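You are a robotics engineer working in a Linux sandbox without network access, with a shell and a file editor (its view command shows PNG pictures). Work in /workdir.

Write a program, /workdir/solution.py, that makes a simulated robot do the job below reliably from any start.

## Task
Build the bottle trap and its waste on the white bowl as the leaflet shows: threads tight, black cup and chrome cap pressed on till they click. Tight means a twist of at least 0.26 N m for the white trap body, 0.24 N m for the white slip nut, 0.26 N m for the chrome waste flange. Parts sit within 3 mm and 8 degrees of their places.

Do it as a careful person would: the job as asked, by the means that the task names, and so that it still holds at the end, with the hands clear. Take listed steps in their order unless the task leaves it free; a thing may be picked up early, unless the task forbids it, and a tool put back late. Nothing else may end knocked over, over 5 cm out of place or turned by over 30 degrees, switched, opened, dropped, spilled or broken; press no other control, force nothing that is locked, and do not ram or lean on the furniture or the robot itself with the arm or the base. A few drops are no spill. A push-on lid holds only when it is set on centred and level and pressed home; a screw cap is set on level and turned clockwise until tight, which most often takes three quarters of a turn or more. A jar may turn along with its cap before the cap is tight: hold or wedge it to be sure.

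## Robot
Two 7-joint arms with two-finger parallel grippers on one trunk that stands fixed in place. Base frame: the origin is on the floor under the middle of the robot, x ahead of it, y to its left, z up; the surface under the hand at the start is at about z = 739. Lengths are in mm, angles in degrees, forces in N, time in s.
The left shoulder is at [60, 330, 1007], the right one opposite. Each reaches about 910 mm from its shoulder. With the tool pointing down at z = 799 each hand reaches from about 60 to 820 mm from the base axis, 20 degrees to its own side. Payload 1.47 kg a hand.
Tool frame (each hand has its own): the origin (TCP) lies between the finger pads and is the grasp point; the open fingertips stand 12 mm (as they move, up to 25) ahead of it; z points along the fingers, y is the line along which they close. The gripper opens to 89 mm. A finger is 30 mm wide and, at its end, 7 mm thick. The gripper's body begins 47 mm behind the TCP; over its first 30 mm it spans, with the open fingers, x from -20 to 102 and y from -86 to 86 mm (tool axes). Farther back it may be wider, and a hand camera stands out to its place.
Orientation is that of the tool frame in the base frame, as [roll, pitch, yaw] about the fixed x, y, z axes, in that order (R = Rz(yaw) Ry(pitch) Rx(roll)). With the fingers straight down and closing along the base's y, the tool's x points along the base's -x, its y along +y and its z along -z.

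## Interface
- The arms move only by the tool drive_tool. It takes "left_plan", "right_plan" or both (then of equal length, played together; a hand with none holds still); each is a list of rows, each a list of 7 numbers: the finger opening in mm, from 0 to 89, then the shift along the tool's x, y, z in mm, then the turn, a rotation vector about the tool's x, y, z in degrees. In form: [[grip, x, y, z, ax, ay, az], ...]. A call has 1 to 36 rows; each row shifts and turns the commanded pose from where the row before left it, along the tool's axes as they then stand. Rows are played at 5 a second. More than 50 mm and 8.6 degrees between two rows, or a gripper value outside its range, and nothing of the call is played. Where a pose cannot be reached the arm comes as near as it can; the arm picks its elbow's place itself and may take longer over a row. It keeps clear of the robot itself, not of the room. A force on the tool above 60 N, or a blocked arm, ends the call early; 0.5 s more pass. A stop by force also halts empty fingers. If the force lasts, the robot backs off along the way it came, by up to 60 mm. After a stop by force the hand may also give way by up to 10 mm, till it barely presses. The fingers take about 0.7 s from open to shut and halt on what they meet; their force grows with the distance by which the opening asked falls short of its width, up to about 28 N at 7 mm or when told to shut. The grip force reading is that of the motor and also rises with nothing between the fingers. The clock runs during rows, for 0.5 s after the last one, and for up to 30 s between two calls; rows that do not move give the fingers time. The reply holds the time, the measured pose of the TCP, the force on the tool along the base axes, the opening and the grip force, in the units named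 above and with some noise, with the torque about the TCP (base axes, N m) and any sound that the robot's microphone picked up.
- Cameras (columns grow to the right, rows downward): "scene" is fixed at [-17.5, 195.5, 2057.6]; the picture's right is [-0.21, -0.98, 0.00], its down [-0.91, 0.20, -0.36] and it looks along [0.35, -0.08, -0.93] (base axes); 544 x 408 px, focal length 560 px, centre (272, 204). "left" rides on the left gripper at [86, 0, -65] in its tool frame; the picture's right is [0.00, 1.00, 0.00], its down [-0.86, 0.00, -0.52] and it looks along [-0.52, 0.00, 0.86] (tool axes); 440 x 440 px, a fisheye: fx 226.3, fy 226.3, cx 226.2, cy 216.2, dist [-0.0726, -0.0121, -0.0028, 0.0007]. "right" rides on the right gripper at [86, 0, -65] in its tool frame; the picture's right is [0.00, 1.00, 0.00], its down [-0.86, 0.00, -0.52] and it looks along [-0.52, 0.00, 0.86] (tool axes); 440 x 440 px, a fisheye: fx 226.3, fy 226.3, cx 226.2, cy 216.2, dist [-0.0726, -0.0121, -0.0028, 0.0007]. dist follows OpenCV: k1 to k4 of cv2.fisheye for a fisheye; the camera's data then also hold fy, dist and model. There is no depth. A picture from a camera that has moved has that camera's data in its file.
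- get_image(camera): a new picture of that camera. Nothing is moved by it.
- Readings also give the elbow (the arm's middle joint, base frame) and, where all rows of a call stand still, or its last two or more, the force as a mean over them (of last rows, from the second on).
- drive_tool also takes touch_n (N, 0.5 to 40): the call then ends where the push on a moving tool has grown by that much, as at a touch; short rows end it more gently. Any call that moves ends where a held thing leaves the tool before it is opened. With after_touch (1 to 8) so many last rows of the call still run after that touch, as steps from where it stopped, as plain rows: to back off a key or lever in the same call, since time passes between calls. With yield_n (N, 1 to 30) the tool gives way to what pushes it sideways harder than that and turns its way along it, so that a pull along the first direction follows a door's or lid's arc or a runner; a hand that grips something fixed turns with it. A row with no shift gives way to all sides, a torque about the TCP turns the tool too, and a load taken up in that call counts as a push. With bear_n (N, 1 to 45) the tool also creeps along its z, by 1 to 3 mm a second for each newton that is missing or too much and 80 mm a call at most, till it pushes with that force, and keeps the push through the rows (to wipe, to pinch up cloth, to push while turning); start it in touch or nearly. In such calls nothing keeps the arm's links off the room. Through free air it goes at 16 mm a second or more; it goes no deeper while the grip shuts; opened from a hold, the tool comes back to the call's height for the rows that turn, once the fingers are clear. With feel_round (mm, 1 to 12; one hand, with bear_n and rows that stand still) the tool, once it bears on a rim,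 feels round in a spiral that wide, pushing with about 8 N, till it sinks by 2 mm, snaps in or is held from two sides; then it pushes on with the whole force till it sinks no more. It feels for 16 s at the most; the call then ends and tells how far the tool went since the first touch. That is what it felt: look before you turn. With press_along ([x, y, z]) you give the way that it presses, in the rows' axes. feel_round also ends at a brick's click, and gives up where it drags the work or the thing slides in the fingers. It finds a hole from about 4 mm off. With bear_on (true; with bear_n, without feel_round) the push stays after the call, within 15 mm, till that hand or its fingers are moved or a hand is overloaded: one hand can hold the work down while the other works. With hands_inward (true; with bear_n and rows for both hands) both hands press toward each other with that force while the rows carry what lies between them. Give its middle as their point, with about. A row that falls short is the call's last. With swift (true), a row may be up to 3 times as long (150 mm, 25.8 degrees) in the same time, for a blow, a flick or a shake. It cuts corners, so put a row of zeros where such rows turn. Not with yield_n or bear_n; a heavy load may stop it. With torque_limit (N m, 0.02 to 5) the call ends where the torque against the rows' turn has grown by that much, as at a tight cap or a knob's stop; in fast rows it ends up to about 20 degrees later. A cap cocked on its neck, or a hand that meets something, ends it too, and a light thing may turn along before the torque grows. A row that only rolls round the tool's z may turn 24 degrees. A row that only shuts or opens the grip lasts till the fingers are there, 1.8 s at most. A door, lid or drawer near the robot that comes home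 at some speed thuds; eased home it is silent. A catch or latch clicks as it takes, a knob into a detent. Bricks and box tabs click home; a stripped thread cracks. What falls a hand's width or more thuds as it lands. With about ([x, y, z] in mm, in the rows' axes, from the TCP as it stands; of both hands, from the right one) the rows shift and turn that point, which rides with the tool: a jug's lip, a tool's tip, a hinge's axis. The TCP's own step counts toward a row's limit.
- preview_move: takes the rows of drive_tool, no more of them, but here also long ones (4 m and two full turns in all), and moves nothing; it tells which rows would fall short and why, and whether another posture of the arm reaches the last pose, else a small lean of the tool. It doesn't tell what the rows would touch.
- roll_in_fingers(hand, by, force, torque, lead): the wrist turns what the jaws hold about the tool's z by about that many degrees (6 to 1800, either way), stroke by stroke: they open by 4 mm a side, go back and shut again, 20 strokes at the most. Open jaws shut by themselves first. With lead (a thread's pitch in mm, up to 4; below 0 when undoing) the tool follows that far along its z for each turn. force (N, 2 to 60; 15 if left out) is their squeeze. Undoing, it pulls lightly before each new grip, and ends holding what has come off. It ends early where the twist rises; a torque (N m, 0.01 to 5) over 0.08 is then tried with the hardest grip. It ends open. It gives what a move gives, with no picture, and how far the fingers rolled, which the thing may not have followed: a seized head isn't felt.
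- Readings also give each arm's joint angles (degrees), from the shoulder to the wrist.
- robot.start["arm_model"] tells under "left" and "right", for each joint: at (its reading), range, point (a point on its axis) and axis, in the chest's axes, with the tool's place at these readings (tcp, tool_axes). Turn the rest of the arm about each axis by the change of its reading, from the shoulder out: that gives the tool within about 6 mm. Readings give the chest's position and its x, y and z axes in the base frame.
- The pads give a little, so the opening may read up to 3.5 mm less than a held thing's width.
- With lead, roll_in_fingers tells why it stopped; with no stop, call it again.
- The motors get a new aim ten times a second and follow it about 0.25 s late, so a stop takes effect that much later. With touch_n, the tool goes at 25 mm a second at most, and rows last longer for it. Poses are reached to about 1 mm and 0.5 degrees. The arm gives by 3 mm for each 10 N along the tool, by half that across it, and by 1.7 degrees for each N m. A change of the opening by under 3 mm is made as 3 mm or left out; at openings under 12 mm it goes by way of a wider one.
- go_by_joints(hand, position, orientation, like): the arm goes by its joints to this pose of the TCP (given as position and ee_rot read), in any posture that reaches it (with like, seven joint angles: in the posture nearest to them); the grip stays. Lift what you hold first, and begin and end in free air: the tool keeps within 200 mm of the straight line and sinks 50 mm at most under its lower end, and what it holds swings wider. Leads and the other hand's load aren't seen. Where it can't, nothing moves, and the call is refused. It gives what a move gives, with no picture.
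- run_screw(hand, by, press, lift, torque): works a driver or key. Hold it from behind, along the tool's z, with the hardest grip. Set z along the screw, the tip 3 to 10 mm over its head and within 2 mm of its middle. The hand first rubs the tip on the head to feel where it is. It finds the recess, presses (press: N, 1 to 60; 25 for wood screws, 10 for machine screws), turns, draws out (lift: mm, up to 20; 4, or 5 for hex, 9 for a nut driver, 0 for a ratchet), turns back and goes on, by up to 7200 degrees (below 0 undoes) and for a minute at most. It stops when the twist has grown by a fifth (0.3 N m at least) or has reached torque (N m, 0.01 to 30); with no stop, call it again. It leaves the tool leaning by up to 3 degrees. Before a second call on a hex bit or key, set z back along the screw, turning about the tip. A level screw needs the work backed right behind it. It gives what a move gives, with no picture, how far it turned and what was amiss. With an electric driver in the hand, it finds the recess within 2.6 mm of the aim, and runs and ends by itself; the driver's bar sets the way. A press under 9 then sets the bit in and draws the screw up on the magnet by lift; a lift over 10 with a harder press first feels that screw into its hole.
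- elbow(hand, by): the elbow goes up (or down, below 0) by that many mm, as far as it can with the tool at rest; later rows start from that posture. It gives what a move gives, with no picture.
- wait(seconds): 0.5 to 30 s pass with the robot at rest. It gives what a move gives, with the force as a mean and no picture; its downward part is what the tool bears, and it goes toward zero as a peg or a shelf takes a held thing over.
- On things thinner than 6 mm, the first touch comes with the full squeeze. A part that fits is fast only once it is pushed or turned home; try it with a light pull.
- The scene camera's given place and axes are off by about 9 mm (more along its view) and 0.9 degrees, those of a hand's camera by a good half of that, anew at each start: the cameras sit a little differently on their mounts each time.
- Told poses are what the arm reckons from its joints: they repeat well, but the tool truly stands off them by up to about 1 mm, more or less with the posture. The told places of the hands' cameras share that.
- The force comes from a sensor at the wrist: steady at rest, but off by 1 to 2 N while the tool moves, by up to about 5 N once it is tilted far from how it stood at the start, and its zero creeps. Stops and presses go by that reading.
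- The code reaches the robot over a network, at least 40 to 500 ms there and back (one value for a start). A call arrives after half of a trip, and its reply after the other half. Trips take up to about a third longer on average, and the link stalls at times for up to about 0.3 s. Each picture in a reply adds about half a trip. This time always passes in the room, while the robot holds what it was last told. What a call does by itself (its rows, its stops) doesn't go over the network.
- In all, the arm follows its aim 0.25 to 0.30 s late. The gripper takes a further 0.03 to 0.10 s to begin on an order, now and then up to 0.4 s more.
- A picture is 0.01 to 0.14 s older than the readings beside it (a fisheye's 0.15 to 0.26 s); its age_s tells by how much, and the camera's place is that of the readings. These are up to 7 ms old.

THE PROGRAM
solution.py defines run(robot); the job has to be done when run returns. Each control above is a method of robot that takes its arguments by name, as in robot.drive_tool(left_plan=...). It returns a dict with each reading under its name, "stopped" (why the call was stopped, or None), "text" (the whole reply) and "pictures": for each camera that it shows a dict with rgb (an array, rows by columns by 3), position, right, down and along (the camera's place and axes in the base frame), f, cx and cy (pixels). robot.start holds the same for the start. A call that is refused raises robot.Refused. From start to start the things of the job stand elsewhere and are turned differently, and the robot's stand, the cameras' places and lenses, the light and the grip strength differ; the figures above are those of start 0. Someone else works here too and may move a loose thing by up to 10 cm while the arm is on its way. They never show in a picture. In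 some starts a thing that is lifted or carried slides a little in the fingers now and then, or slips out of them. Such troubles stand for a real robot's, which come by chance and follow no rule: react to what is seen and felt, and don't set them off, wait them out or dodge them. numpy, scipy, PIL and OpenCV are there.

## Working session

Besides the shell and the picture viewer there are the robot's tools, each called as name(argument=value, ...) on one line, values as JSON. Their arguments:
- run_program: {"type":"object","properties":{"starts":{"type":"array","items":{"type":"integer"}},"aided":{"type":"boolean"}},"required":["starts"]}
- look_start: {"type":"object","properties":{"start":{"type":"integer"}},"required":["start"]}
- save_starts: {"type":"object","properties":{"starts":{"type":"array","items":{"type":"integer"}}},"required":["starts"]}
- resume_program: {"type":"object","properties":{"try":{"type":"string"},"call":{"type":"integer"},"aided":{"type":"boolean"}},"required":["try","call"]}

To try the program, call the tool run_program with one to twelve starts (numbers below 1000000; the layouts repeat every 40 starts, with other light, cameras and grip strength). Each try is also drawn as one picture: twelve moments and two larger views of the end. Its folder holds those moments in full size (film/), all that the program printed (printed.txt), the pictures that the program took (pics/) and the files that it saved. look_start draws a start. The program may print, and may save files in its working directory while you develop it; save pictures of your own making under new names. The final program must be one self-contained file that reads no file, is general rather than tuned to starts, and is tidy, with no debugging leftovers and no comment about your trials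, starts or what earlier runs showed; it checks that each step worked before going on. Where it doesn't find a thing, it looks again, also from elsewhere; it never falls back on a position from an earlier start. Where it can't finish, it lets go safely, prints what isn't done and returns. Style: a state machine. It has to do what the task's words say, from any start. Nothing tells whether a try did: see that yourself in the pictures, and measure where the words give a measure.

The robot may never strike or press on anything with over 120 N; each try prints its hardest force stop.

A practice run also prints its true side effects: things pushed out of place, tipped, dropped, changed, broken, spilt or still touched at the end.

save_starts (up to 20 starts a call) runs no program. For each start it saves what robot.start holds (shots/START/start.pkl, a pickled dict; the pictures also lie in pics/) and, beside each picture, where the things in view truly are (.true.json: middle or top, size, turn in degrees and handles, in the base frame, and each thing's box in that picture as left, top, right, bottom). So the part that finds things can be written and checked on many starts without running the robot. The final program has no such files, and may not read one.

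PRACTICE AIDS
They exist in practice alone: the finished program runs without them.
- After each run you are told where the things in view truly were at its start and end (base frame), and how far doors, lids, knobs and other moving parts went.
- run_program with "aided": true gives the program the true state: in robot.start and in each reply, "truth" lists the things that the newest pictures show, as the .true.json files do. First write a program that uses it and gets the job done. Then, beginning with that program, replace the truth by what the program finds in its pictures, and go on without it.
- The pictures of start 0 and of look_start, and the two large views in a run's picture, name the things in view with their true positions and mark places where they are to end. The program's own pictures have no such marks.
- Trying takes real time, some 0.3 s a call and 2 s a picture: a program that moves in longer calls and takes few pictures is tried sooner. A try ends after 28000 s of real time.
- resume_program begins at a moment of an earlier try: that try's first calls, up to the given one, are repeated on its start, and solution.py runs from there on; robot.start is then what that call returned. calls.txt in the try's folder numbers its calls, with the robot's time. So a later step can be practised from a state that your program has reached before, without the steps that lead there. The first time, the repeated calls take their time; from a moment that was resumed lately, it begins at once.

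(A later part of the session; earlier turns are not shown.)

```bash
cd /workdir; cat src/e_kit.py
```

```text
# ----------------------------------------------------------------- the kit

@dataclass(frozen=True)
class Hold:
    """A way to have the fingers on a part, in that part's frame."""
    height: float        # up to which the fingers reach along its axis
    width: float         # the opening at which they are on it
    clear: float         # the opening with which they come and go
    grip: float = 0.0    # the opening that is asked for to hold it
    depth: float = 7.0   # how far behind their ends its axis crosses them; None: at their foremost corner
    leans: tuple = (0, 10, 20, -10, 30, -20, 45, -45, 60, -60, 75, 86, -75, -86)

    def tool(self, azimuth, lean):
        """The tool's pose; a positive lean lifts the camera."""
        rotation = turn(Z * azimuth) @ DOWN @ turn(Y * lean)
        tip = fingertip(self.width)
        corner = rotation @ [-12 * np.sign(lean * (90 - abs(lean))), 0, tip - 3]
        on_axis = corner if self.depth is None else rotation[:, 2] * (tip - self.depth)
        return pose([*-on_axis[:2], self.height - corner[2] + 3 * np.sign(90 - abs(lean))], rotation)


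@dataclass(eq=False)
class Part:
    """A part of the kit. Its frame is at its foot, with z up as it is built in."""
    name: str
    shape: Shape
    tint: tuple             # see View.tints
    tilts: tuple            # at which it can lie about, the most usual first
    holds: tuple = ()       # to carry it
    entry: float = 0.0      # heights above the board: where it meets the stack,
    rest: float = 0.0       # where it comes to rest by itself,
    home: float = 0.0       # and where it belongs
    press: Hold = None      # to press it home,
    forces: tuple = ()      # with these forces in turn
    clicks: bool = False
    twist: Hold = None      # to screw it home,
    torque: float = 0.0     # to this torque at least
    pose: np.ndarray = None  # where it is, if that is known
    turned: float = 0.0     # how far it has been screwed on

    @property
    def middle(self):
        return apply(self.pose, self.shape.middle)

    @property
    def skin(self):
        return apply(self.pose, self.shape.skin)


def lathed(*section):
    return Shape(Lathe(section))


def from_inside(height, grip, lean):
    """A soft ring is carried on spread fingers, upright or on their corners."""
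    return Hold(height, grip, 0, grip, None, (lean,))


def from_above(height, gap):
    return Hold(height, gap, gap, gap, None, (0, 5, 10, 15, 20, 25))


def from_below(height, width):
    """For a part that stands on its head."""
    return Hold(height, width, width + 16, leans=(135, -135, 120, -120))


BOARD_THICKNESS = 9.0
TALLEST = 99.0
THREAD_TURN = 1120.0
HOLDER = lathed((27.5, 0), (35, 0), (35, 10), (27.5, 10))
OUTLET = Lathe([(0, 22), (16.3, 22), (16.3, 45), (17.6, 45), (17.6, 57.3), (14.4, 57.3), (14, 27), (0, 27)],
               pose(Z * 38, turn(Y * 90)))
BODY_BARREL = Hold(18, 52.8, 66)
OUTLET_HOLD = Hold(32.7, 34.4, 56, leans=(40, 45, 30, 20))
CUP_HOLD = Hold(4, 47.6, 70, depth=10, leans=(-78,))


def make_kit():
    """The parts, in the leaflet's order."""
    return [
        Part("white trap bowl", lathed((0, 0), (27.2, 0), (27.1, 43), (25.8, 56), (24.3, 56), (24.1, 3), (0, 3)),
             (0, 0, -0.1), (0,), press=from_above(56, 38), forces=(8,)),
        Part("green bowl seal", lathed((21.1, 0), (22.7, 0), (23.7, 6.7), (25.9, 6.9), (26, 9), (21.2, 9)),
             (-0.6, -0.3, -0.25), (0, 17), (from_inside(2, 19, 0), from_inside(2.5, 31, 45)),
             56, 54.3, 50, from_above(9, 39), (20, 35, 50)),
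        Part("white trap body",
             Shape(Lathe([(27.6, 0), (29.3, 0), (29.6, 15.3), (26.4, 19), (26, 58.6), (20.9, 64.7), (20.7, 84),
                          (17.2, 84), (16.5, 14), (26.3, 14)]), OUTLET),
             (0, 0, 0.3), (95, -95, 108, -108, 120, -120, 0),
             (Hold(66, 41.5, 62, depth=10), Hold(98, 41.5, 62, depth=10, leans=(100, -100, 115, -115))),
             59, 52, 44.3, twist=Hold(65, 41.5, 54, leans=(0, 10, 20)), torque=0.26),
        Part("grey inlet pipe",
             lathed((14, 0), (16.1, 0), (16, 82.3), (16.3, 82.3), (16.3, 90.3), (16, 90.3), (16, 95), (13.7, 95)),
             (0, 0.05, -0.35), (0, 90, 180), (Hold(75, 31.8, 48, depth=10), from_below(20, 31.8)),
             128.3, 124.5, 98, from_above(95, 21), (20, 30, 40, 50, 58)),
        Part("blue cone washer", lathed((16.7, 0), (19.4, 0), (20.8, 3), (20.9, 9), (16.1, 9)),
             (-0.48, 0.4, -0.1), (0, 20), (from_inside(2, 20, 45),),
             193.3, 191.5, 125.3, from_above(9, 36), (12, 25)),
        Part("white slip nut",
             lathed((22.4, 0), (24.6, 0), (24.8, 18.3), (23.6, 20), (16.6, 20), (17.1, 16.7), (21.7, 16.7)),
             (0, 0, 0.2), (0, 17, 90, 180), (Hold(7, 49.5, 64), from_below(15, 49.5)),
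             193.3, 126, 118.3, twist=Hold(8, 49.5, 62, leans=(0, 10, 20)), torque=0.24),
        Part("black waste cup",
             lathed((17.2, 0), (19.5, 0), (19.7, 12), (23.9, 18.5), (24.2, 41.3), (26, 41.5), (25.9, 46), (21.4, 46),
                    (20.5, 18), (17, 15)),
             (0, 0.05, -1.15), (0, 80, 180), (Hold(32, 51.2, 66, depth=10), from_below(37, 47.6)),
             193.3, 176.4, 174.8, from_above(46, 39), (20, 35, 50, 58), clicks=True),
        Part("yellow basin gasket", lathed((26.5, 0), (28.9, 0), (28.9, 11), (20.9, 11), (20.7, 4.5), (26.5, 4.5)),
             (0.2, -1, 0.2), (0, 17), (from_inside(3.3, 19, 0), from_inside(3.8, 30.5, 45)),
             220.8, 218, 216.5, from_above(11, 42), (20, 35)),
        Part("chrome waste flange",
             lathed((14, 0), (18.8, 0), (19.5, 24.5), (28.5, 24.5), (28.9, 31), (19.8, 32), (17.7, 28.7),
                    (17.3, 3.7), (13.5, 3.5)),
             (0, 0.05, -0.3), (0, 20, 68, 180), (Hold(23, 57.6, 72), from_below(18, 38)),
             227.9, 208, 202.3, twist=Hold(27, 57.6, 70, leans=(0, 5, 10, 15, 20)), torque=0.26),
        Part("teal hair catcher",
             lathed((0, 0), (16.6, 0), (16.8, 20), (14.4, 20), (14.8, 3), (4, 3), (3.8, 44), (0, 44)),
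             (-0.85, 0.13, -0.15), (0, 20, 90, 118), (Hold(31, 8, 26),),
             234, 205.5, 205.5, from_above(44, 0), (8,)),
        Part("chrome waste cap",
             lathed((4.5, 0), (8.3, 0), (8.3, 11.5), (25.3, 11.8), (25.8, 15.3), (15, 18), (0, 19), (0, 10), (4.5, 10)),
             (0, 0, 0), (0, 35, 65, 180), (Hold(7, 51.9, 66), from_below(10, 16.6)),
             249.5, 241.3, 239.8, from_above(19, 0), (20, 35, 50, 58), clicks=True),
    ]
```

```bash
cd /workdir; cat src/e_search.py
```

```text
# ---------------------------------------------------------- finding things

SURE = 0.35


class EdgeMap:
    """Where views from above agree on an edge, layer by layer; its direction is kept as a doubled angle."""

    CELL = np.array([2.0, 2.0, 3.0])
    MARGIN, SIZE, FOCAL = 32, 440, 180.0

    def __init__(self, views, low, high):
        self.corner = np.array(low, float)
        first = self.corner - self.MARGIN * self.CELL * [1, 1, 0]
        columns, rows, layers = (np.subtract(high, low) / self.CELL).astype(int) + np.array([2, 2, 0]) * self.MARGIN + 1
        sums = np.zeros((layers, rows, columns, 3), np.float32)
        for view in views:
            edges, way = self._straight_down(view), first - view.eye
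            for layer in range(layers):
                scale = self.FOCAL / max(-way[2] - layer * self.CELL[2], 1)
                matrix = np.column_stack([np.diag(scale * self.CELL[:2]), scale * way[:2] + (self.SIZE - 1) / 2])
                sums[layer] += cv2.warpAffine(edges, matrix, (columns, rows), flags=cv2.WARP_INVERSE_MAP | cv2.INTER_LINEAR)
        self.edges = np.moveaxis(sums[..., :2] / (sums[..., 2:] + 0.03), -1, 1).copy()

    def _straight_down(self, view):
        """A view's weighted edges and the weights, as a camera that looks straight down would have them."""
        slopes = (np.arange(self.SIZE) - (self.SIZE - 1) / 2) / self.FOCAL
        rays = np.dstack([*np.meshgrid(slopes, slopes), -np.ones((self.SIZE, self.SIZE))])
        points = view.eye + 200 * rays
        image = np.sqrt(view.sample(view.project(points)) / view.calibration.white + 0.02)
        slope = cv2.Sobel(image, -1, 1, 0) + 1j * cv2.Sobel(image, -1, 0, 1)
        doubled = np.sum(slope ** 2, axis=2)
        doubled /= np.abs(doubled) + 0.25
        seen = cv2.resize(view.sees(points[2::4, 2::4]).astype(float), None, fx=4, fy=4) > 0.99
        weight = seen / norm(rays) ** 6
        layers = np.dstack([doubled.real * weight, doubled.imag * weight, weight])
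        return cv2.GaussianBlur(layers.astype(np.float32), None, 0.7)

    def match(self, points, across):
        """For each cell, how well an outline whose points are given from there fits."""
        layers, _, rows, columns = self.edges.shape
        total = np.zeros((rows - 2 * self.MARGIN, columns - 2 * self.MARGIN), np.float32)
        cells = np.round((points - Z * self.corner[2]) / self.CELL).astype(int) + [self.MARGIN, self.MARGIN, 0]
        cells = np.clip(cells, 0, [2 * self.MARGIN, 2 * self.MARGIN, layers - 1])
        for (column, row, layer), (x, y, _) in zip(cells, across):
            window = self.edges[layer, :, row:row + total.shape[0], column:column + total.shape[1]]
            total += cv2.addWeighted(window[0], x * x - y * y, window[1], 2 * x * y, 0)
        return total / len(points)

    def candidates(self, shape, tilt, floors, count=8):
        """The best fitting poses of a shape that lies at some tilt on one of some floors."""
        resting = shape.resting(tilt)
        points, across, _ = shape.edges(shape.middle + 400 * resting[2, :3], 5.0)
        points, across = (column[::len(points) // 70 + 1] for column in (points, across))
        yaws = range(0, 360, 15 if not shape.is_round or 40 < tilt < 180 else 45 if tilt % 180 else 360)
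        poses = [pose(Z * floor, turn(Z * yaw)) @ resting for yaw in yaws for floor in floors]
        scores = np.array([self.match(apply(where, points), across @ where[:3, :3].T) for where in poses])
        best = scores.max(axis=0)
        peaks = np.argwhere(best >= cv2.dilate(best, np.ones((21, 21))))
        peaks = sorted(peaks, key=lambda peak: -best[tuple(peak)])[:count]
        return [(best[row, column], shifted(poses[scores[:, row, column].argmax()],
                                            (self.corner + self.CELL * [column, row, 0]) * [1, 1, 0]))
                for row, column in peaks]


def seen_points(shape, where, view):
    points = apply(where, shape.face(apply(inverse(where), view.eye)))
    return points[view.sees(points)]


def likeness(part, where, views):
    """How well the colours at a pose are those of a part, from 0 to 1."""
    tints = [view.tints(points) for view in views if len(points := seen_points(part.shape, where, view))]
    if not tints:
        return 0.0
    off = np.median(np.concatenate(tints), axis=0) - part.tint
    return 1 / (1 + (norm(off[:2]) / (0.28 + 0.35 * norm(np.array(part.tint[:2])))) ** 4 + (off[2] / 1.0) ** 4)


def rated_fit(part, views, guess, spread, reach=5, **options):
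    """How sure it is that a part lies near a guess, and its pose there."""
    where, score = fit_pose(part.shape, views, guess, spread, reach, **options)
    return score * likeness(part, where, views), where


def refine(part, views, guess, level):
    """Like rated_fit, for a loose part: it lies flat on the board or the table unless the views say otherwise."""
    views = nearest(views, guess[:3, 3], 4)
    score, where = rated_fit(part, views, guess, (4, 4, 4, 10, 10, 10), spacing=3.0)
    if tilt_of(where) < 25:
        foot = apply(where, part.shape.middle) - part.shape.middle
        foot[2] = min((level, level - BOARD_THICKNESS), key=lambda floor: abs(floor - foot[2]))
        flat_score, flat = rated_fit(part, views, pose(foot, upright(where)), (2, 2, 0, 0, 0, 5), 3, spacing=3.0)
        if flat_score > 0.9 * score:
            return max(score, flat_score), flat
    return score, where


def sightings(part, edge_map, views, level, taken):
    """Where a part may lie: pairs of how sure that is and the pose."""
    for tilt in part.tilts:
        guesses = [(score * likeness(part, where, nearest(views, where[:3, 3], 2)), where)
                   for score, where in edge_map.candidates(part.shape, tilt, (level, level - BOARD_THICKNESS))
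                   if site_of(part, where, taken) is None]
        for _, guess in sorted(guesses, key=first, reverse=True)[:3 if tilt == part.tilts[0] else 2]:
            score, where = refine(part, views, guess, level)
            yield score * (1.0 if abs(tilt_of(where) - part.tilts[0]) < 30 else 0.9), where


def site_of(part, where, sites):
    """The number of the site at which a part's middle lies, or None."""
    middle = apply(where, part.shape.middle)
    return next((number for number, site in enumerate(sites) if norm((middle - site)[:2]) < 33), None)


def find_parts(parts, views, centre, reach, taken):
    """Poses of the parts that are seen round a point at the board's level, off the sites that are taken."""
    edge_map = EdgeMap(views, centre - [*reach, BOARD_THICKNESS], centre + [*reach, TALLEST])
    options = [(score, row, where) for row, part in enumerate(parts)
               for score, where in sightings(part, edge_map, views, centre[2], taken) if score > SURE]
    sites, poses = list(taken), {}
    scores = np.zeros((len(parts), len(taken) + len(options)))
    for score, row, where in sorted(options, key=first, reverse=True):
        if site_of(parts[row], where, sites) is None:
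            sites.append(apply(where, parts[row].shape.middle))
        cell = row, site_of(parts[row], where, sites)
        if cell[1] >= len(taken) and cell not in poses:
            scores[cell], poses[cell] = score ** 2, where
    return {parts[cell[0]]: poses[cell] for cell in zip(*linear_sum_assignment(scores, True)) if cell in poses}


def find_bowl(bowl, views, centre, reach):
    """Where the bowl's foot seems to be in some views whose camera is not calibrated yet, or None."""
    edge_map = EdgeMap(views, centre - [*reach, 27], centre + [*reach, 84])
    guesses = edge_map.candidates(bowl.shape, 0, centre[2] + np.arange(-27, 28, 3))
    score, where = max((rated_fit(bowl, views, guess, (6, 6, 9, 0, 0, 0), hiders=[(HOLDER, guess)])
                        for _, guess in guesses), key=first)
    return where[:3, 3] if score > SURE else None


def guess_mount(views, feet):
    """Shifts a camera on its mount so that the places where it sees the bowl agree; returns that place."""
    rows = np.vstack([np.hstack([np.eye(3), -view.told[:3, :3]]) for view in views] + [0.2 * np.eye(6)[3:]])
    x = np.linalg.lstsq(rows, np.concatenate([*feet, np.zeros(3)]), rcond=None)[0]
    views[0].calibration.mount = pose(x[3:])
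    return x[:3]


def fit_mount(bowl, views, foot, height_doubt):
    """Calibrates a camera on the bowl; returns how sure that is, and the bowl's foot."""
    calibration = views[0].calibration

    def layout(x):
        return [inverse(view.camera @ pose(x[:3], turn(x[3:6]))) @ pose(foot + x[6:]) for view in views]

    x, score = fit_edges([(view, bowl.shape) for view in views], layout, [9, 9, 9, 1, 1, 1, 9, 9, height_doubt],
                         7, [(HOLDER, pose(foot))])
    calibration.mount = calibration.mount @ pose(x[:3], turn(x[3:6]))
    colours = np.concatenate([view.sample(view.project(points)) for view in views
                              if len(points := seen_points(bowl.shape, pose(foot + x[6:]), view))])
    calibration.white = np.percentile(colours, 75, axis=0)
    return score, foot + x[6:]


def find_board(views, base):
    """The frame and the half size of the dark, bluish board that the bowl stands on."""
    cell = 2.0
    lengthwise, crosswise = np.arange(-440, 441, cell), np.arange(-250, 251, cell)
    points = apply(pose(base, turn(-Z * 90)), np.dstack(np.meshgrid(lengthwise, crosswise, 0)))
    shades = [np.where(view.sees(points), view.tints(points) @ [-1, 1, -0.5], np.nan) for view in views]
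    shade = np.ma.median(np.ma.masked_invalid(shades), axis=0).filled(0)

    def sides(yaw):
        matrix = cv2.getRotationMatrix2D((len(lengthwise) // 2, len(crosswise) // 2), yaw, 1)
        image = cv2.warpAffine(shade, matrix, shade.shape[::-1], borderMode=cv2.BORDER_REPLICATE)
        rises = (np.diff(image[np.abs(crosswise + 40) < 130], axis=1).clip(-0.3, 0.3).mean(axis=0),
                 np.diff(image[:, np.abs(lengthwise) < 290], axis=0).clip(-0.3, 0.3).mean(axis=1))
        sharpness, limits = 0, []
        for rise, places in zip(rises, (lengthwise, crosswise)):
            for sense in (-1, 1):
                fall = -sense * rise * (sense * places[1:] > 60)
                sharpness += fall.max()
                limits.append(places[fall.argmax()] + cell / 2)
        return sharpness, yaw, np.reshape(limits, (2, 2))

    _, yaw, limits = max((sides(yaw) for yaw in np.arange(-25, 25, 0.25)), key=first)
    return pose(base, turn(Z * (yaw - 90))) @ pose([*limits.mean(axis=1), 0]), np.diff(limits)[:, 0] / 2


def find_leaflet(views, board, half_size):
    """Points of the leaflet that leans behind the board: the plane in which the views agree on its print."""
    width, length, slope = 420, 328, 54
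    inks = [cv2.GaussianBlur(cv2.morphologyEx(np.log(view.rgb.mean(axis=2) + 30), cv2.MORPH_BLACKHAT,
                                              np.ones((7, 7))), None, 0.8).clip(0, 0.3) for view in views]
    marks = [np.argwhere((ink > 0.12) & (ink >= cv2.dilate(ink, np.ones((2, 2)))))[:, ::-1] for ink in inks]
    rays = [view.rays(pixels) for view, pixels in zip(views, marks)]
    rays = [ray[view.sees(view.eye + 400 * ray) & (ray @ board[:3, 1] > 0)] for view, ray in zip(views, rays)]

    def agreement(yaw, distance):
        sheet = board @ pose([0, distance, -BOARD_THICKNESS], turn(Z * yaw) @ turn(X * slope))
        places, weights = [], []
        for view, ray in zip(views, rays):
            eye, ray = apply(inverse(sheet), view.eye), ray @ sheet[:3, :3]
            local = eye - ray * (eye[2] / np.minimum(ray[:, 2:], -1e-3))
            local = np.vstack([local[(np.abs(local[:, 0]) < width) & (np.abs(local[:, 1] - 170) < 150)], Y * length])
            places.append(local[:, 0])
            weights.append(np.median([other.sample(other.project(apply(sheet, local)), ink)
                                      for other, ink in zip(views, inks) if other is not view], axis=0))
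        printed = np.concatenate(places)[np.concatenate(weights) > 0.12]
        return len(printed), printed, sheet

    count, printed, sheet = max((agreement(yaw, half_size[1] + gap) for yaw in np.arange(-24, 25, 1.5)
                                 for gap in range(-10, 160, 4)), key=first)
    middles = np.arange(-200, 201, 5)
    covered = np.array([np.sum(np.abs(printed - middle) < width / 2) for middle in middles])
    possible = middles[covered >= 0.98 * covered.max()]
    grid = np.mgrid[possible[0] - width / 2:possible[-1] + width / 2 + 12:12, 0:length + 12:12, 0:1]
    return apply(sheet, grid.reshape(3, -1).T)
```

```bash
cd /workdir; cat src/f_arm.py src/g_plan.py
```

```text
# -------------------------------------------------------------------- arms

PAD_GIVE = 0.025


class Setback(Exception):
    """A step didn't work out."""


class Link:
    """The robot's controls, with their latest readings and the number of clicks heard."""

    def __init__(self, robot):
        self.robot, self.readings, self.clicks = robot, robot.start, 0

    def call(self, control, **arguments):
        try:
            reply = getattr(self.robot, control)(**arguments)
        except self.robot.Refused as refusal:
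            raise Setback(f"{control} was refused: {refusal}") from refusal
        if "left_position" in reply:
            self.readings = reply
        self.clicks += any(line.startswith("heard") and ("snap" in line or "click" in line)
                           for line in reply["text"].splitlines())
        return reply


class Kinematics:
    """An arm's joints, for postures with the elbow up."""

    STIFFNESS = np.array([1.5, 1.5, 1.0, 1.0, 1.0, 0.8, 0.8]) * 1e6

    def __init__(self, model, chest):
        self.rest = np.array(model["at"])
        self.low, self.high = np.array(model["range"]).T
        self.points = apply(chest, model["point"])
        self.axes = unit(model["axis"]) @ chest[:3, :3].T
        axes = Rotation.from_matrix(np.transpose(model["tool_axes"])).as_matrix()
        self.tool = chest @ pose(model["tcp"], axes)
        self.shoulder = self.points[0]

    def forward(self, joints):
        """The tool's pose, and each joint's place and axis."""
        rotation, shift, points, axes = np.eye(3), np.zeros(3), [], []
        for point, axis, angle in zip(self.points, self.axes, joints - self.rest):
            points.append(rotation @ point + shift)
            axes.append(rotation @ axis)
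            rotation = rotation @ turn(axis * angle)
            shift = points[-1] - rotation @ point
        return pose(shift, rotation) @ self.tool, np.array(points), np.array(axes)

    def give(self, joints, force):
        """The shift and the turn by which the tool yields to a force."""
        tool, points, axes = self.forward(joints)
        levers, along = tool[:3, 3] - points, tool[:3, 2]
        bends = axes * (np.sum(np.cross(levers, force) * axes, axis=1) / self.STIFFNESS)[:, None]
        shift = np.cross(bends, levers).sum(axis=0) + 0.15 * (force + along * (force @ along))
        return shift, np.degrees(bends.sum(axis=0))

    def strain(self, joints, margin=0):
        """How awkward a posture is; infinite near a joint's limit, a straight elbow or wrist, or the trunk."""
        wrist = self.forward(joints)[1][5] - self.shoulder
        spare = min(*joints - self.low, *self.high - joints, abs(joints[5]))
        if min(spare - 8, 642 - norm(wrist), norm(wrist[:2]) - 220, wrist[0] - 146) < margin:
            return np.inf
        excesses = [(norm(wrist) - 560) / 50, (300 - norm(wrist[:2])) / 50, (220 - wrist[0]) / 50,
                    (joints[0] - 45) / 25, abs(joints[4]) / 80, (30 - abs(joints[5])) / 15, 0.7 * (joints[5] < 0),
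                    (joints[5] - 100) / 30, abs(joints[6]) / 140]
        return np.sum(np.maximum(excesses, 0) ** 2)

    def solve(self, target, seed=None):
        """Joint angles for a pose, near a seed if there is one; or None."""
        wrist, sense = apply(target, -247 * Z) - self.shoulder, np.sign(self.axes[0, 2])
        if norm(wrist) > 755:
            return None
        roll = wrap(heading(swing(target[:3, 2], -Z) @ target[:3, 0]) - heading(wrist))
        joints = np.array([sense * heading(wrist), 20, 0, 90, 0, 70, -sense * roll] if seed is None else seed)
        free = [0, 1, 3, 4, 5, 6]
        for _ in range(25):
            tool, points, axes = self.forward(joints)
            error = np.r_[(target[:3, 3] - tool[:3, 3]) / 5, turn_vector(target @ inverse(tool))]
            if norm(error) < 0.05:
                if seed is None:
                    flipped = joints * [1, 1, 1, 1, 1, -1, 1] + [0, 0, 0, 0, 180, 0, 180]
                    seed = joints = min(wrap(joints), wrap(flipped), key=self.strain)
                return joints if self.strain(joints) < np.inf and np.abs(joints - seed).max() < 30 else None
            slopes = np.hstack([np.cross(axes, tool[:3, 3] - points) * np.radians(1) / 5, axes])[free]
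            step = np.linalg.solve(slopes @ slopes.T + 1e-3 * np.eye(6), slopes @ error)
            joints[free] += step * min(1, 25 / np.abs(step).max())
            joints[3] = max(joints[3], 35)
        return None


class Arm:
    """One arm: its readings, the pose that it was last told, what it carries, and its camera."""

    def __init__(self, link, name):
        self.link, self.name = link, name
        start = link.robot.start
        chest = pose(start["chest position"], np.transpose(start["chest axes"]))
        self.kinematics = Kinematics(start["arm_model"][name], chest)
        self.calibration = Calibration()
        self.side = np.sign(self.kinematics.shoulder[1])
        self.home = pose(self.kinematics.shoulder + [300, 110 * self.side, 80], turn(Z * (180 + 20 * self.side)) @ DOWN)
        self.aim, self.grip = self.tool, 89.0
        self.load, self.retreat = None, None

    def read(self, what):
        return np.array(self.link.readings[f"{self.name}_{what}"], float)

    @property
    def told_tool(self):
        return pose(self.read("position"), Rotation.from_euler("xyz", self.read("ee_rot"), degrees=True).as_matrix())

    @property
    def tool(self):
        return shifted(self.told_tool, self.calibration.offset)

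    @property
    def joints(self):
        return self.read("joint angles")

    @property
    def gap(self):
        return float(self.read("finger_gap"))

    def has(self, hold):
        return abs(self.gap - hold.width) < 4

    def outward(self, point):
        return unit((point - self.kinematics.shoulder) * [1, 1, 0])

    def _ending(self, reply):
        """How a move ended: "done", "felt" at the touch or twist asked for, or "lost" as a thing left the tool."""
        stopped = reply["stopped"] or ""
        short = apart(self.aim, self.tool)[0] if "out of reach" in reply["text"] else 0
        if stopped or short:
            self.aim = self.tool
        if "left the tool" in stopped:
            return "lost"
        if "asked" in stopped:
            return "felt"
        if stopped or short > 20:
            raise Setback(f"the {self.name} arm didn't get there: {stopped or 'out of reach'}")
        return "done"

    def play(self, poses, **guard):
        """Plays one row for each pose, and tells how that ended."""
        for start in range(0, len(poses), 36):
            rows = []
            for target in poses[start:start + 36]:
                step = inverse(self.aim) @ target
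                shift, twist = step[:3, 3].round(1), turn_vector(step).round(1)
                rows.append([float(value) for value in (self.grip, *shift, *twist)])
                self.aim = self.aim @ pose(shift, turn(twist))
            ending = self._ending(self.link.call("drive_tool", **{f"{self.name}_plan": rows}, **guard))
            if ending != "done":
                return ending
        return "done"

    def move(self, target, step=30.0, **guard):
        """Moves straight to a pose; tells if the guard ended the move."""
        for _ in range(3):
            distance, angle = apart(self.aim, target)
            count = int(max(distance / step, angle / 8.2)) + 1
            ending = self.play([between(self.aim, target, (row + 1) / count) for row in range(count)], **guard)
            if ending != "lost":
                return ending == "felt"
        raise Setback(f"the {self.name} arm is stopped again and again")

    def feel(self, target, step=3.0):
        """Moves slowly toward a pose; tells if it touched something on the way."""
        return self.move(target, step, touch_n=4)

    def reach_in(self, target):
        """Moves slowly to a pose at which the open fingers are round a part."""
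        if self.feel(target, 5) and self.feel(target) and apart(self.tool, target)[0] > 3.5:
            raise Setback(f"the {self.name} hand has met something on its way")

    def roll(self, angle):
        count = int(abs(angle) / 23) + 1
        self.play([self.aim @ pose(rotation=turn(Z * angle * (row + 1) / count)) for row in range(count)])

    def back_out(self):
        """Draws the arm back from its work, the way it came."""
        if self.retreat is not None:
            (place, direction), self.retreat = self.retreat, None
            distance = (place - self.aim[:3, 3]) @ direction
            if distance > 1:
                self.move(shifted(self.aim, distance * direction), 14)

    def swing_to(self, target, joints):
        """Goes to a pose and posture with all joints turning steadily; a wide arc is taken in halves."""
        halfway = (self.joints + joints) / 2
        middle = self.kinematics.forward(halfway)[0]
        bulge = middle[:3, 3] - (self.tool[:3, 3] + target[:3, 3]) / 2
        if norm(bulge) > 130 or bulge[2] < -35:
            self._swing(middle, halfway)
        self._swing(target, joints)

    def _swing(self, target, joints):
        angles = Rotation.from_matrix(target[:3, :3]).as_euler("xyz", degrees=True)
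        for _ in range(3):
            reply = self.link.call("go_by_joints", hand=self.name, orientation=angles.tolist(), like=joints.tolist(),
                                   position=(target[:3, 3] - self.calibration.offset).tolist())
            self.aim = target
            if self._ending(reply) != "lost":
                return
        raise Setback(f"the {self.name} arm is stopped again and again")

    def loaded(self, target, push):
        """The aim that keeps the tool at a pose while it pushes down."""
        shift, bend = self.kinematics.give(self.joints, Z * push)
        return pose(target[:3, 3] - shift, turn(-bend) @ target[:3, :3])

    def bear(self, push, tool):
        """Pushes down from where it is, keeping over a pose; returns the force that it meets."""
        self.move(self.loaded(pose([*tool[:2, 3], self.tool[2, 3]], tool[:3, :3]), push), 4)
        return self.read("contact_force")[2]

        if opening != self.grip:
            self.grip = opening
            self.move(self.aim)

    def settle(self):
        """Lets the unloaded arm come to rest; later moves are reckoned from where it then stands."""
        self.link.call("wait", seconds=0.5)
        self.aim = self.tool

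    def look(self):
        self.settle()
        picture = self.link.call("get_image", camera=self.name)["pictures"][self.name]
        return View(picture, self.told_tool, self.gap, self.calibration)


# ---------------------------------------------------------------- planning

TABLE = 739.0
FARTHEST = 680.0
STAND_OFF = 48.0
AZIMUTHS = range(0, 360, 15)


@dataclass
class Load:
    """A part in the fingers."""
    part: Part
    hold: Hold
    grasp: np.ndarray    # the tool's pose on the part, as planned
    in_tool: np.ndarray  # the part's pose on the tool, as measured


class Bench:
    """What is known of the work place."""

    def __init__(self):
        self.kit = make_kit()
        self.stack = self.kit[:1]
        self.level = TABLE + BOARD_THICKNESS
        self.board, self.half_size = None, None
        self.leaflet = np.zeros((1, 3))

    @property
    def loose(self):
        return self.kit[len(self.stack):]

    @property
    def highest(self):
        return max(self.stack, key=lambda part: part.home + part.shape.height)

    def on_stack(self, height, yaw=0.0):
        """The pose on the stack's axis at a height above the board."""
        return pose([*self.highest.pose[:2, 3], self.level + height], turn(Z * yaw))

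    def way_over(self, part, hold):
        """The shift that takes the fingertips from a hold on a built-in part to above the stack."""
        top = max(part.rest + part.shape.height, self.highest.home + self.highest.shape.height)
        return Z * (top + 28 - part.home - hold.height)

    def floor(self, points):
        """The height of the board or the table under some points."""
        if self.board is None:
            return self.level
        on_board = np.all(np.abs(apply(inverse(self.board), points)[..., :2]) < self.half_size, axis=-1)
        return self.level - BOARD_THICKNESS * ~on_board

    def free_spots(self, part, near):
        """Places on the board with room for a part, the best first."""
        reach = self.half_size - 55
        spots = apply(self.board, np.mgrid[-reach[0]:reach[0]:15, -reach[1]:reach[1] - 30:15, 0:1].reshape(3, -1).T)
        others = [other for other in self.kit if other.pose is not None and other is not part]
        room = cKDTree(np.concatenate([other.skin[:, :2] for other in others])).query(spots[:, :2])[0]
        bulky = [other.middle for other in others if other in self.stack or not other.shape.is_round]
        merit = (np.minimum(room, 80) + np.minimum(cKDTree(bulky).query(spots)[0], 180)
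                 - 0.05 * norm(spots - near) - 0.1 * np.abs(spots[:, 0] - 480))
        chosen = []
        for spot in spots[np.argsort(-merit)]:
            if len(chosen) < 4 and all(norm(spot - other) > 50 for other in chosen):
                chosen.append(spot)
        return chosen


class Room:
    """The free space for one arm, with the fingers at some openings.

    The fingers and the load may touch the parts that are worked on.
    """

    def __init__(self, bench, arm, gaps, work=(), gone=(), other=None):
        self.bench, self.arm = bench, arm
        self.boxes = np.concatenate([hand_boxes(gap) for gap in gaps])
        self.is_finger = self.boxes[:, 1, 2] > 0
        self.corners = np.array([list(itertools.product(*box.T)) for box in self.boxes])
        self.load = apply(arm.load.in_tool, arm.load.part.shape.skin[::3]) if arm.load else np.empty((0, 3))
        placed = [part for part in bench.kit if part.pose is not None and part not in gone]
        self.work = np.concatenate([np.empty((0, 3))] + [part.skin for part in placed if part in work])
        things = [bench.leaflet] + [part.skin for part in placed if part not in work]
        if other is not None:
            shares = np.mgrid[0:1:5j, 0:1:5j, 0:1:6j].reshape(3, -1).T
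            things += [apply(other.tool, low + shares * (high - low)) for low, high in hand_boxes(other.gap)]
        self.things = cKDTree(np.concatenate(things))

    @staticmethod
    def _distance(boxes, points):
        points = points[np.all((points > boxes.min(axis=(0, 1)) - 30) & (points < boxes.max(axis=(0, 1)) + 30), axis=1)]
        outside = np.maximum(np.maximum(boxes[:, :1] - points, points - boxes[:, 1:]), 0)
        return np.sqrt(np.einsum("ijk,ijk->ij", outside, outside).min(initial=900))

    def clearance(self, tool, joints):
        """How far arm, hand and load keep from everything; no more than 30 mm is told."""
        places = self.arm.kinematics.forward(joints)[1]
        limbs = np.vstack([apply(tool, np.outer([-190, -220, -250], Z)), np.linspace(places[6], places[5], 4)[1:],
                           np.linspace(places[5], places[3], 9)[1:]])
        radii = np.where(np.arange(len(limbs)) < 3, 46, 62)
        corners, load = apply(tool, self.corners), apply(tool, self.load)
        heights = (corners[..., 2] - self.bench.floor(corners)).min(axis=1)
        return min(self._distance(self.boxes, apply(inverse(tool), self.things.data)),
                   8 * self._distance(self.boxes[~self.is_finger], apply(inverse(tool), self.work)),
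                   np.where(self.is_finger, 30 * (heights + 0.5), heights).min(),
                   np.min(np.minimum(self.things.query(limbs)[0], limbs[:, 2] - self.bench.level) - radii),
                   self.things.query(load, distance_upper_bound=30)[0].min(initial=30))

    def headroom(self, tool):
        """How far hand and load are above the tallest of the loose parts."""
        points = apply(tool, np.vstack([*self.corners, self.load]))
        return points[:, 2].min() - self.bench.level - TALLEST

    def cost(self, tool, way_out=np.zeros(3)):
        """How bad it is to work at a pose that is reached and left along a shift; infinite if it can't be done."""
        joints, strain, clearance = None, 0, np.inf
        for share in np.linspace(0, 1, int(norm(way_out) / 40 + 1.9)):
            there = shifted(tool, share * way_out)
            joints = self.arm.kinematics.solve(there, joints)
            if joints is None or (clearance := min(clearance, self.clearance(there, joints))) < 3:
                return np.inf
            strain = max(strain, self.arm.kinematics.strain(joints, 4))
        return strain + (max(0, 25 - clearance) / 10) ** 2 + np.abs(joints - self.arm.joints).max() / 300

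    def exits(self, tool, joints):
        """Places in free air that straight moves join to a pose: the distance, the pose and the joints of each."""
        least = min(self.clearance(tool, joints) - 2, 8)
        back = -self.arm.outward(tool[:3, 3])
        overhead = tool[:3, 3] + 80 * Z
        away = unit((overhead - self.things.data[self.things.query(overhead)[1]]) * [1, 1, 0])
        for detour, direction in enumerate(unit([Z, Z + back, Z + away, -tool[:3, 2], Z - back, back])):
            posture, wanted = joints, 20 * bool(detour)
            for distance in range(0, 321, 20):
                there = shifted(tool, distance * direction)
                posture = self.arm.kinematics.solve(there, posture) if distance else joints
                if posture is None or (clearance := self.clearance(there, posture)) < least:
                    break
                if distance >= wanted and clearance > 18 and self.headroom(there) > 10:
                    yield distance + 15 * detour, there, posture
                    wanted = distance + 60

    def can_swing(self, start, end, margin, headroom):
        """If the way from one posture to another is clear, with all joints turning steadily."""
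        forward = self.arm.kinematics.forward
        a, b = forward(start)[0][:3, 3], forward(end)[0][:3, 3]
        count = int(norm(a - b) / 20 + np.abs(end - start).max() / 7) + 2
        for share in sorted(np.linspace(0, 1, count + 1), key=lambda share: abs(share - 0.5)):
            joints = start + share * (end - start)
            tool = forward(joints)[0]
            if (tool[0, 3] > max(a[0] + 40, b[0] + 40, FARTHEST) or self.headroom(tool) < headroom
                    or self.clearance(tool, joints) < margin):
                return False
        return True


class Pilot:
    """Takes the arms to their places and to viewpoints, round everything that is known."""

    def __init__(self, link, bench):
        self.bench = bench
        self.arms = [Arm(link, name) for name in HANDS]
        self.random, self.variety = np.random.default_rng(0), 0.0

    def other(self, arm):
        return self.arms[arm is self.arms[0]]

    def nearer(self, point):
        return min(self.arms, key=lambda arm: norm(point - arm.kinematics.shoulder))

    def best(self, room, poses, way_out=np.zeros(3), back=0):
        """The least cost among poses that are left by a shift or backward, and that pose.

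        After a setback, chance has a say.
        """
        options = [(room.cost(tool, way_out - back * tool[:3, 2]) + self.variety * self.random.random(), tool)
                   for tool in poses]
        for cost, tool in sorted(options, key=first):
            stand_off = shifted(tool, way_out - back * tool[:3, 2])
            joints = room.arm.kinematics.solve(stand_off) if cost < np.inf else None
            if joints is not None and any(room.exits(stand_off, joints)):
                return cost, tool
        return np.inf, None

    def choose(self, purpose, *arguments, **options):
        cost, tool = self.best(*arguments, **options)
        if cost == np.inf:
            raise Setback(f"there is no way to {purpose}")
        return tool

    def go(self, arm, target, opening=None, alone=True):
        """Takes an arm to a pose in free air, where it arrives with some opening."""
        if alone:
            self.park(self.other(arm))
        arm.back_out()
        gaps = arm.gap, arm.gap if opening is None else opening
        leaving, both, arriving = (Room(self.bench, arm, some, other=self.other(arm))
                                   for some in (gaps[:1], gaps, gaps[1:]))
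        goal = arm.kinematics.solve(target)
        if goal is None:
            raise Setback(f"the {arm.name} arm doesn't reach there")
        if apart(arm.tool, target)[0] < 160 and both.can_swing(arm.joints, goal, 12, -TALLEST):
            stops = [(target, goal)]
        else:
            (way_up, _), *stops = self._route(both, leaving.exits(arm.aim, arm.joints), arriving.exits(target, goal))
            if apart(arm.aim, way_up)[0] > 1:
                arm.move(way_up)
        arm.set_grip(arm.grip if opening is None else opening)
        for there, joints in stops:
            if np.abs(joints - arm.joints).max() > 3:
                arm.swing_to(there, joints)
        if max(apart(arm.aim, target)) > 0.3:
            arm.move(target, 16)

    @staticmethod
    def _route(room, starts, ends):
        """Poses and postures from one of some places to one of others, by way of the arm's home if need be."""
        home = 0, room.arm.home, room.arm.kinematics.solve(room.arm.home)
        clear = {}

        def is_clear(a, b):
            if (id(a), id(b)) not in clear:
                clear[id(a), id(b)] = room.can_swing(a[2], b[2], 15, 0)
            return clear[id(a), id(b)]

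        pairs = sorted(itertools.product(starts, ends), key=lambda pair: pair[0][0] + pair[1][0])
        for route in pairs + [(start, home, end) for start, end in pairs]:
            if all(map(is_clear, route, route[1:])):
                return [stop[1:] for stop in route]
        raise Setback(f"there is no clear way for the {room.arm.name} arm")

    def approach(self, arm, tool, way_out, opening=None, alone=True):
        """Takes an arm to a stand-off from its work, to which it will also draw back."""
        self.go(arm, shifted(tool, way_out), opening, alone)
        arm.retreat = tool[:3, 3] + way_out, unit(way_out)

    def park(self, arm):
        if apart(arm.tool, arm.home)[0] > 20:
            self.go(arm, arm.home, alone=False)

    def look_at(self, arm, point, distance, views=()):
        """A view of a point from about some distance before the TCP, from another side than the views so far."""
        outward = arm.outward(point)
        room, options = Room(self.bench, arm, [arm.gap]), []
        for further, lean in itertools.product((0, 50, 110, 180), (0, 15, -15, 30, 45, 60)):
            penalty = further / 50 + abs(lean) / 25
            if penalty < min(options, key=first, default=[np.inf])[0]:
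                rotations = [turn(np.cross(outward, Z) * lean) @ turn(Z * yaw) @ DOWN for yaw in AZIMUTHS[::2]]
                poses = [pose(point - rotation[:, 2] * (distance + further), rotation) for rotation in rotations]
                wanted = 75 * np.arctan2(CAMERA[0], distance + further - CAMERA[2])
                cost, tool = self.best(room, [tool for tool in poses if all(
                    angle_between(apply(tool, CAMERA) - point, view.eye - point) > wanted for view in views)])
                options.append((cost + penalty, tool))
        cost, tool = min(options, key=first)
        if cost == np.inf:
            raise Setback("there is no viewpoint within reach")
        self.go(arm, tool)
        return arm.look()

    def look_down(self, arm, eyes):
        """Views straight down, from as near to each of some places as the camera gets."""
        views = []
        for eye in eyes:
            room, outward = Room(self.bench, arm, [0]), arm.outward(eye)
            rotations = [turn(Z * (heading(outward) + 180 + yaw)) @ DOWN @ turn(Y * lean)
                         for yaw, lean in ((0, 31), (0, 15), (50, 20), (-50, 20), (140, 15), (-140, 15))]
            for shift in (0, 60 * outward, -60 * outward, 80 * Z, -130 * outward, 130 * outward):
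                cost, tool = self.best(room, [pose(eye + shift - rotation @ CAMERA, rotation) for rotation in rotations])
                if cost < 4:
                    self.go(arm, tool, 0)
                    views.append(arm.look())
                    break
        return views
```

```bash
cd /workdir; cat src/h_wrench.py; cat dev/wrap.py dev/mk.sh
```

```text
# ---------------------------------------------------------------- screwing

class Wrench:
    """An arm that turns a part about the stack's axis, stroke by stroke. Angles count clockwise."""

    def __init__(self, pilot, part):
        self.part, self.hold, self.seat = part, part.twist, pilot.bench.on_stack(part.home)
        self.arm = pilot.nearer(self.seat[:3, 3])
        self.room = Room(pilot.bench, self.arm, [self.hold.clear], [part, *pilot.bench.stack])
        self.way_out = pilot.bench.way_over(part, self.hold)
        self.lean, self.low, self.high = max(map(self._span, self.hold.leans), key=lambda span: span[2] - span[1])
        if self.high - self.low < 35:
            raise Setback(f"there is no room to turn the {part.name}")
        self.azimuth, self.push, self.zero = self.high, None, 0.0
        pilot.approach(self.arm, self.seat @ self.hold.tool(self.azimuth, self.lean), self.way_out, self.hold.clear)

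    def _span(self, lean):
        """A lean, with the lowest and the highest azimuth between which the hand can turn at it."""
        middle = heading(-self.arm.outward(self.seat[:3, 3]))

        def possible(azimuth):
            return self.room.cost(self.seat @ self.hold.tool(azimuth, lean), self.way_out) < 12

        ends = [[middle, *itertools.takewhile(possible, middle + sense * np.arange(0, 80 if lean else 145, 8))][-1]
                for sense in (-1, 1)]
        return lean, *ends

    def place(self, ahead=0.0):
        """The tool's pose now, or some degrees further on."""
        height = np.interp(self.part.turned + ahead, [0, THREAD_TURN], [self.part.rest - self.part.home, 0])
        return shifted(self.seat, Z * height) @ self.hold.tool(self.azimuth - ahead, self.lean)

    def twist(self):
        """The torque about the axis, in N m."""
        lever = (self.arm.tool[:3, 3] - self.seat[:3, 3]) / 1000
        return (self.arm.read("wrist_torque") + np.cross(lever, self.arm.read("contact_force")))[2] - self.zero

    def descend(self):
        self.arm.reach_in(self.place())

    def change_hold(self, hold):
        self.release()
        self.hold = hold
        self.descend()

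    def release(self):
        if self.push is not None:
            self._bear(0)
            self.arm.set_grip(self.hold.clear)
            self.push = None

    def go_round(self, azimuth):
        """Takes the open hand round the part to an azimuth."""
        self.release()
        angle = self.azimuth - azimuth
        if abs(angle) > 0.5 and self.lean:
            self.arm.play([self.place(step) for step in self._steps(angle, 8)])
        elif abs(angle) > 0.5:
            self.arm.roll(angle)
        self.azimuth = azimuth

    @staticmethod
    def _steps(angle, rate):
        return np.linspace(0, angle, int(abs(angle) / rate + 1.999))[1:]

    def _bear(self, push):
        """Grips the part and bears down on it with some force."""
        if self.push is None:
            self.zero += self.twist()
            self.arm.set_grip(0)
            self.push = 0
            if not self.arm.has(self.hold):
                raise Setback(f"the fingers have missed the {self.part.name}")
        if push != self.push:
            self.arm.move(self.arm.loaded(self.place(), push), 4)
            self.push = push

    def turn(self, angle, push=0, rate=8.0, **guard):
        """Turns the part while bearing down on it; tells if the guard ended that."""
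        while abs(angle) > 1:
            start, end = (self.high, self.low)[::int(np.sign(angle))]
            if (self.azimuth - end) * np.sign(angle) < min(abs(angle), 30):
                self.go_round(start)
            self._bear(push)
            stroke = min(angle, self.azimuth - end, key=abs)
            ending = self.arm.play([self.arm.loaded(self.place(step), push) for step in self._steps(stroke, rate)],
                                   **guard)
            if ending != "done":
                stroke = stroke / 2 + wrap(self.azimuth - heading(self.arm.tool[:3, 1]) + 90 - stroke / 2)
                self.push = 0
            angle, self.azimuth = angle - stroke, self.azimuth - stroke
            self.part.turned = max(self.part.turned + stroke, 0)
            self.part.pose = turned(self.part.pose, turn(-Z * stroke), self.seat[:3, 3])
            if ending == "felt":
                return True
        return False

    def run_on(self, push, beyond):
        """Screws the part on, slowly near the thread's end, till the twist rises or some way beyond that end."""
        if not self.turn(max(THREAD_TURN - 60 - self.part.turned, 0), push, torque_limit=0.13):
            self.turn(max(THREAD_TURN - self.part.turned, 0) + beyond, push, 2.5, torque_limit=0.1)
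        elif self.part.turned < THREAD_TURN / 2:
            self.turn(-self.part.turned - 45, push)
            raise Setback(f"the thread of the {self.part.name} has jammed")

    def nip(self, push, most):
        """Tightens in small steps till the twist is ample or the fingers slip; tells if the part is tight."""
        twists = [0]
        for _ in range(int(most / 4)):
            self.turn(2.0 if twists[-1] > 0.12 else 4.0, push)
            twists.append(self.twist())
            if twists[-1] > self.part.torque + 0.15 or max(twists[:-8], default=0) > self.part.torque + 0.04:
                break
        return max(twists) > self.part.torque + 0.03




# ================= DEV WRAPPER =================
import os,re,sys,time,pickle,traceback
np.set_printoptions(precision=1,suppress=True,linewidth=200)
_STD=('time_s','left_','right_','chest','left joints','right joints')
class Stop(Exception): pass
class Rec:
    def __init__(s,robot):
        s.r=robot; s.Refused=robot.Refused; s.start=robot.start; s.T={}; s.n=0; s.t=0; s.t0=time.time()
        for t in robot.start.get('truth') or []: s.T[t['name']]=t
    def __getattr__(s,k):
        def f(**kw):
            if time.time()-s.t0>REAL_LIMIT: raise Stop('real time')
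            r=getattr(s.r,k)(**kw); s.n+=1; s.t=r.get('time_s',s.t)
            for t in r.get('truth') or []: s.T[t['name']]=t
            ex=[l[:100] for l in r['text'].split('\n') if not l.startswith(_STD) and l!='taken' and 'stops so far' not in l]
            h=kw.get('hand') or ('left' if 'left_plan' in kw else 'right' if 'right_plan' in kw else None)
            if h:
                rows=kw.get(h+'_plan'); g=lambda w:np.array(r[h+'_'+w]); fr=sys._getframe(2); names=[]
                while fr and len(names)<2:
                    if fr.f_code.co_name not in('play','move','_swing','swing_to','w','feel','<lambda>'): names.append(fr.f_code.co_name)
                    fr=fr.f_back
                print('    .',s.n,'%.0fs'%s.t,h[0],'<'.join(names),len(rows) if rows else 'J',g('position'),'F',g('contact_force'),'Tz %.2f'%g('wrist_torque')[2],'g',r[h+'_finger_gap'],'' if rows else 'dq%.0f'%np.abs(g('joint angles')-kw['like']).max(),'j3=%.0f'%g('joint angles')[2],*[e.replace('the force on the tool changed by as much as was asked','TOUCH').split(';')[0] for e in ex])
            elif ex and k!='wait' or any('heard' in e for e in ex): print('    .',s.n,k,ex)
            return r
        return f
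def _short(p): return p.name.split()[-1] if p else '-'
def run(robot):
    out=sys.stdout; sys.stdout=open('log.txt','w',buffering=1); rec=Rec(robot); B=Builder(rec); notes=[]; shots=[]; G=globals()
    def tru(p,W=None):
        t=rec.T.get(p.name); b=rec.T.get('white trap bowl')
        if not t: return ''
        s='true '+str(t['centre'])+' z%.0f yaw%.0f t%d'%(t['foot_top_z'][0]-B.bench.level,t['yaw'],t['tilt'])
        if W is not None: s+=' err '+str(apply(W,p.shape.middle+X*14*(p is B.body))-t['centre'])+' t%.1f yaw%.0f'%(tilt_of(W),heading(W[:3,0]))
        if p in(B.body,B.nut) and b: s+=' bowl yaw%.0f t%d body yaw%.0f'%(b['yaw'],b['tilt'],rec.T[B.body.name]['yaw'])
        return s
    def spy(owner,name,say):
        f=owner[name] if isinstance(owner,dict) else getattr(owner,name)
        def w(*a,**k):
            r=f(*a,**k); say(r,*a); return r
        owner.__setitem__(name,w) if isinstance(owner,dict) else setattr(owner,name,w)
    def look(v,a):
        shots.append(dict(n=rec.n,state=B.state,part=B.part and B.part.name,arm=a.name,rgb=v.rgb.astype(np.uint8),view={k:x for k,x in vars(v).items() if k not in('rgb','calibration')},cal=vars(a.calibration),T=dict(rec.T),gap=a.gap,load=a.load and a.load.in_tool.copy(),poses={p.name:None if p.pose is None else p.pose.copy() for p in B.bench.kit},level=B.bench.level))
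    spy(Arm,'look',look)
    def fit(r,p,*a):
        fr=sys._getframe(2); c=fr.f_code.co_name
        if c=='<genexpr>': c=fr.f_back.f_code.co_name
        if c in('see_load','is_at','find_on_stack','see_outlet'): print('   fit',c,_short(p),'%.2f'%r[0],'moved',r[1][:3,3]-a[1][:3,3],tru(p,r[1]))
    spy(G,'rated_fit',fit)
    spy(G,'refine',lambda r,p,*a:sys._getframe(2).f_code.co_name!='sightings' and print('   refine',_short(p),'%.2f'%r[0],tru(p,r[1])))
    spy(G,'fit_pose',lambda r,sh,v,g,*a:sys._getframe(2).f_code.co_name in('set_on','see_stack') and print('   support %.2f'%r[1],r[0][:3,3]-g[:3,3],tru(B.bench.highest,r[0])))
    spy(G,'fit_mount',lambda r,b,v,*a:print('   mount %.2f'%r[0],v[0].calibration.mount[:3,3],turn_vector(v[0].calibration.mount),tru(b,pose(r[1]))))
    spy(G,'find_board',lambda r,*a:print('   board',r[0][:3,3],heading(r[0][:3,0]),r[1],rec.T.get('trap parts board')))
    spy(G,'find_leaflet',lambda r,*a:print('   leaflet',r.mean(0),heading(r[-1]-r[28]),norm(r[-1]-r[28]),rec.T.get('trap leaflet')))
    spy(G,'find_parts',lambda r,parts,*a:[print('   found' if p in r else '   MISSING',_short(p),tru(p,r.get(p)) or p in r and (r[p][:3,3],tilt_of(r[p]))) for p in parts])
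    spy(Wrench,'__init__',lambda r,w,*a:print('   wrench',w.arm.name,w.lean,w.low,w.high))
    spy(Wrench,'twist',lambda r,w:print('   twist %.2f turned %.0f'%(r,w.part.turned)))
    spy(B,'press_home',lambda r,p,*a:print('   pressed',_short(p),'%.1f'%(r-p.home),'clicks',B.link.clicks))
    for st in State:
        def w(name=st.name.lower(),f=getattr(B,st.name.lower())):
            B.state=name; print('==',name,_short(B.part),rec.n,'%.0fs'%rec.t,'real %.0f'%(time.time()-rec.t0))
            if name=='choose' and len(B.bench.stack)>=STOP_AT: raise Stop('stop at')
            try: r=f()
            except Setback as e:
                notes.append(f'{name}({_short(B.part)})@{rec.n}: {e}'[:150])
                if len(notes)>=DEV_SETBACKS: print(e); raise Stop('setbacks')
                raise
            if name=='grasp' and B.arm.load: l=B.arm.load; print('   load',B.arm.name,'lean %.0f'%(angle_between(l.grasp[:3,2],-Z)*np.sign(l.grasp[2,0])),r)
            return r
        setattr(B,st.name.lower(),w)
    end='END'
    try: B.run()
    except Stop as e: end=str(e)
    except Exception: traceback.print_exc(file=sys.stdout); end='CRASH '+traceback.format_exc()[-300:]
    pickle.dump(shots,open('shots.pkl','wb'))
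    msg=f'{end} built {len(B.bench.stack)-1} t={rec.t:.0f} real={time.time()-rec.t0:.0f} '+' | '.join(notes); print('RESULT',msg); sys.stdout=out; print(msg)
# mk.sh STOP_AT DEV_SETBACKS REAL_LIMIT  (no args: the clean program)
cd /workdir; cat src/*.py > solution.py
if [ -n "$1" ]; then cat dev/wrap.py >> solution.py; echo "STOP_AT,DEV_SETBACKS,REAL_LIMIT=$1,$2,$3" >> solution.py; fi
python3 -m py_compile solution.py && rm -rf __pycache__
```

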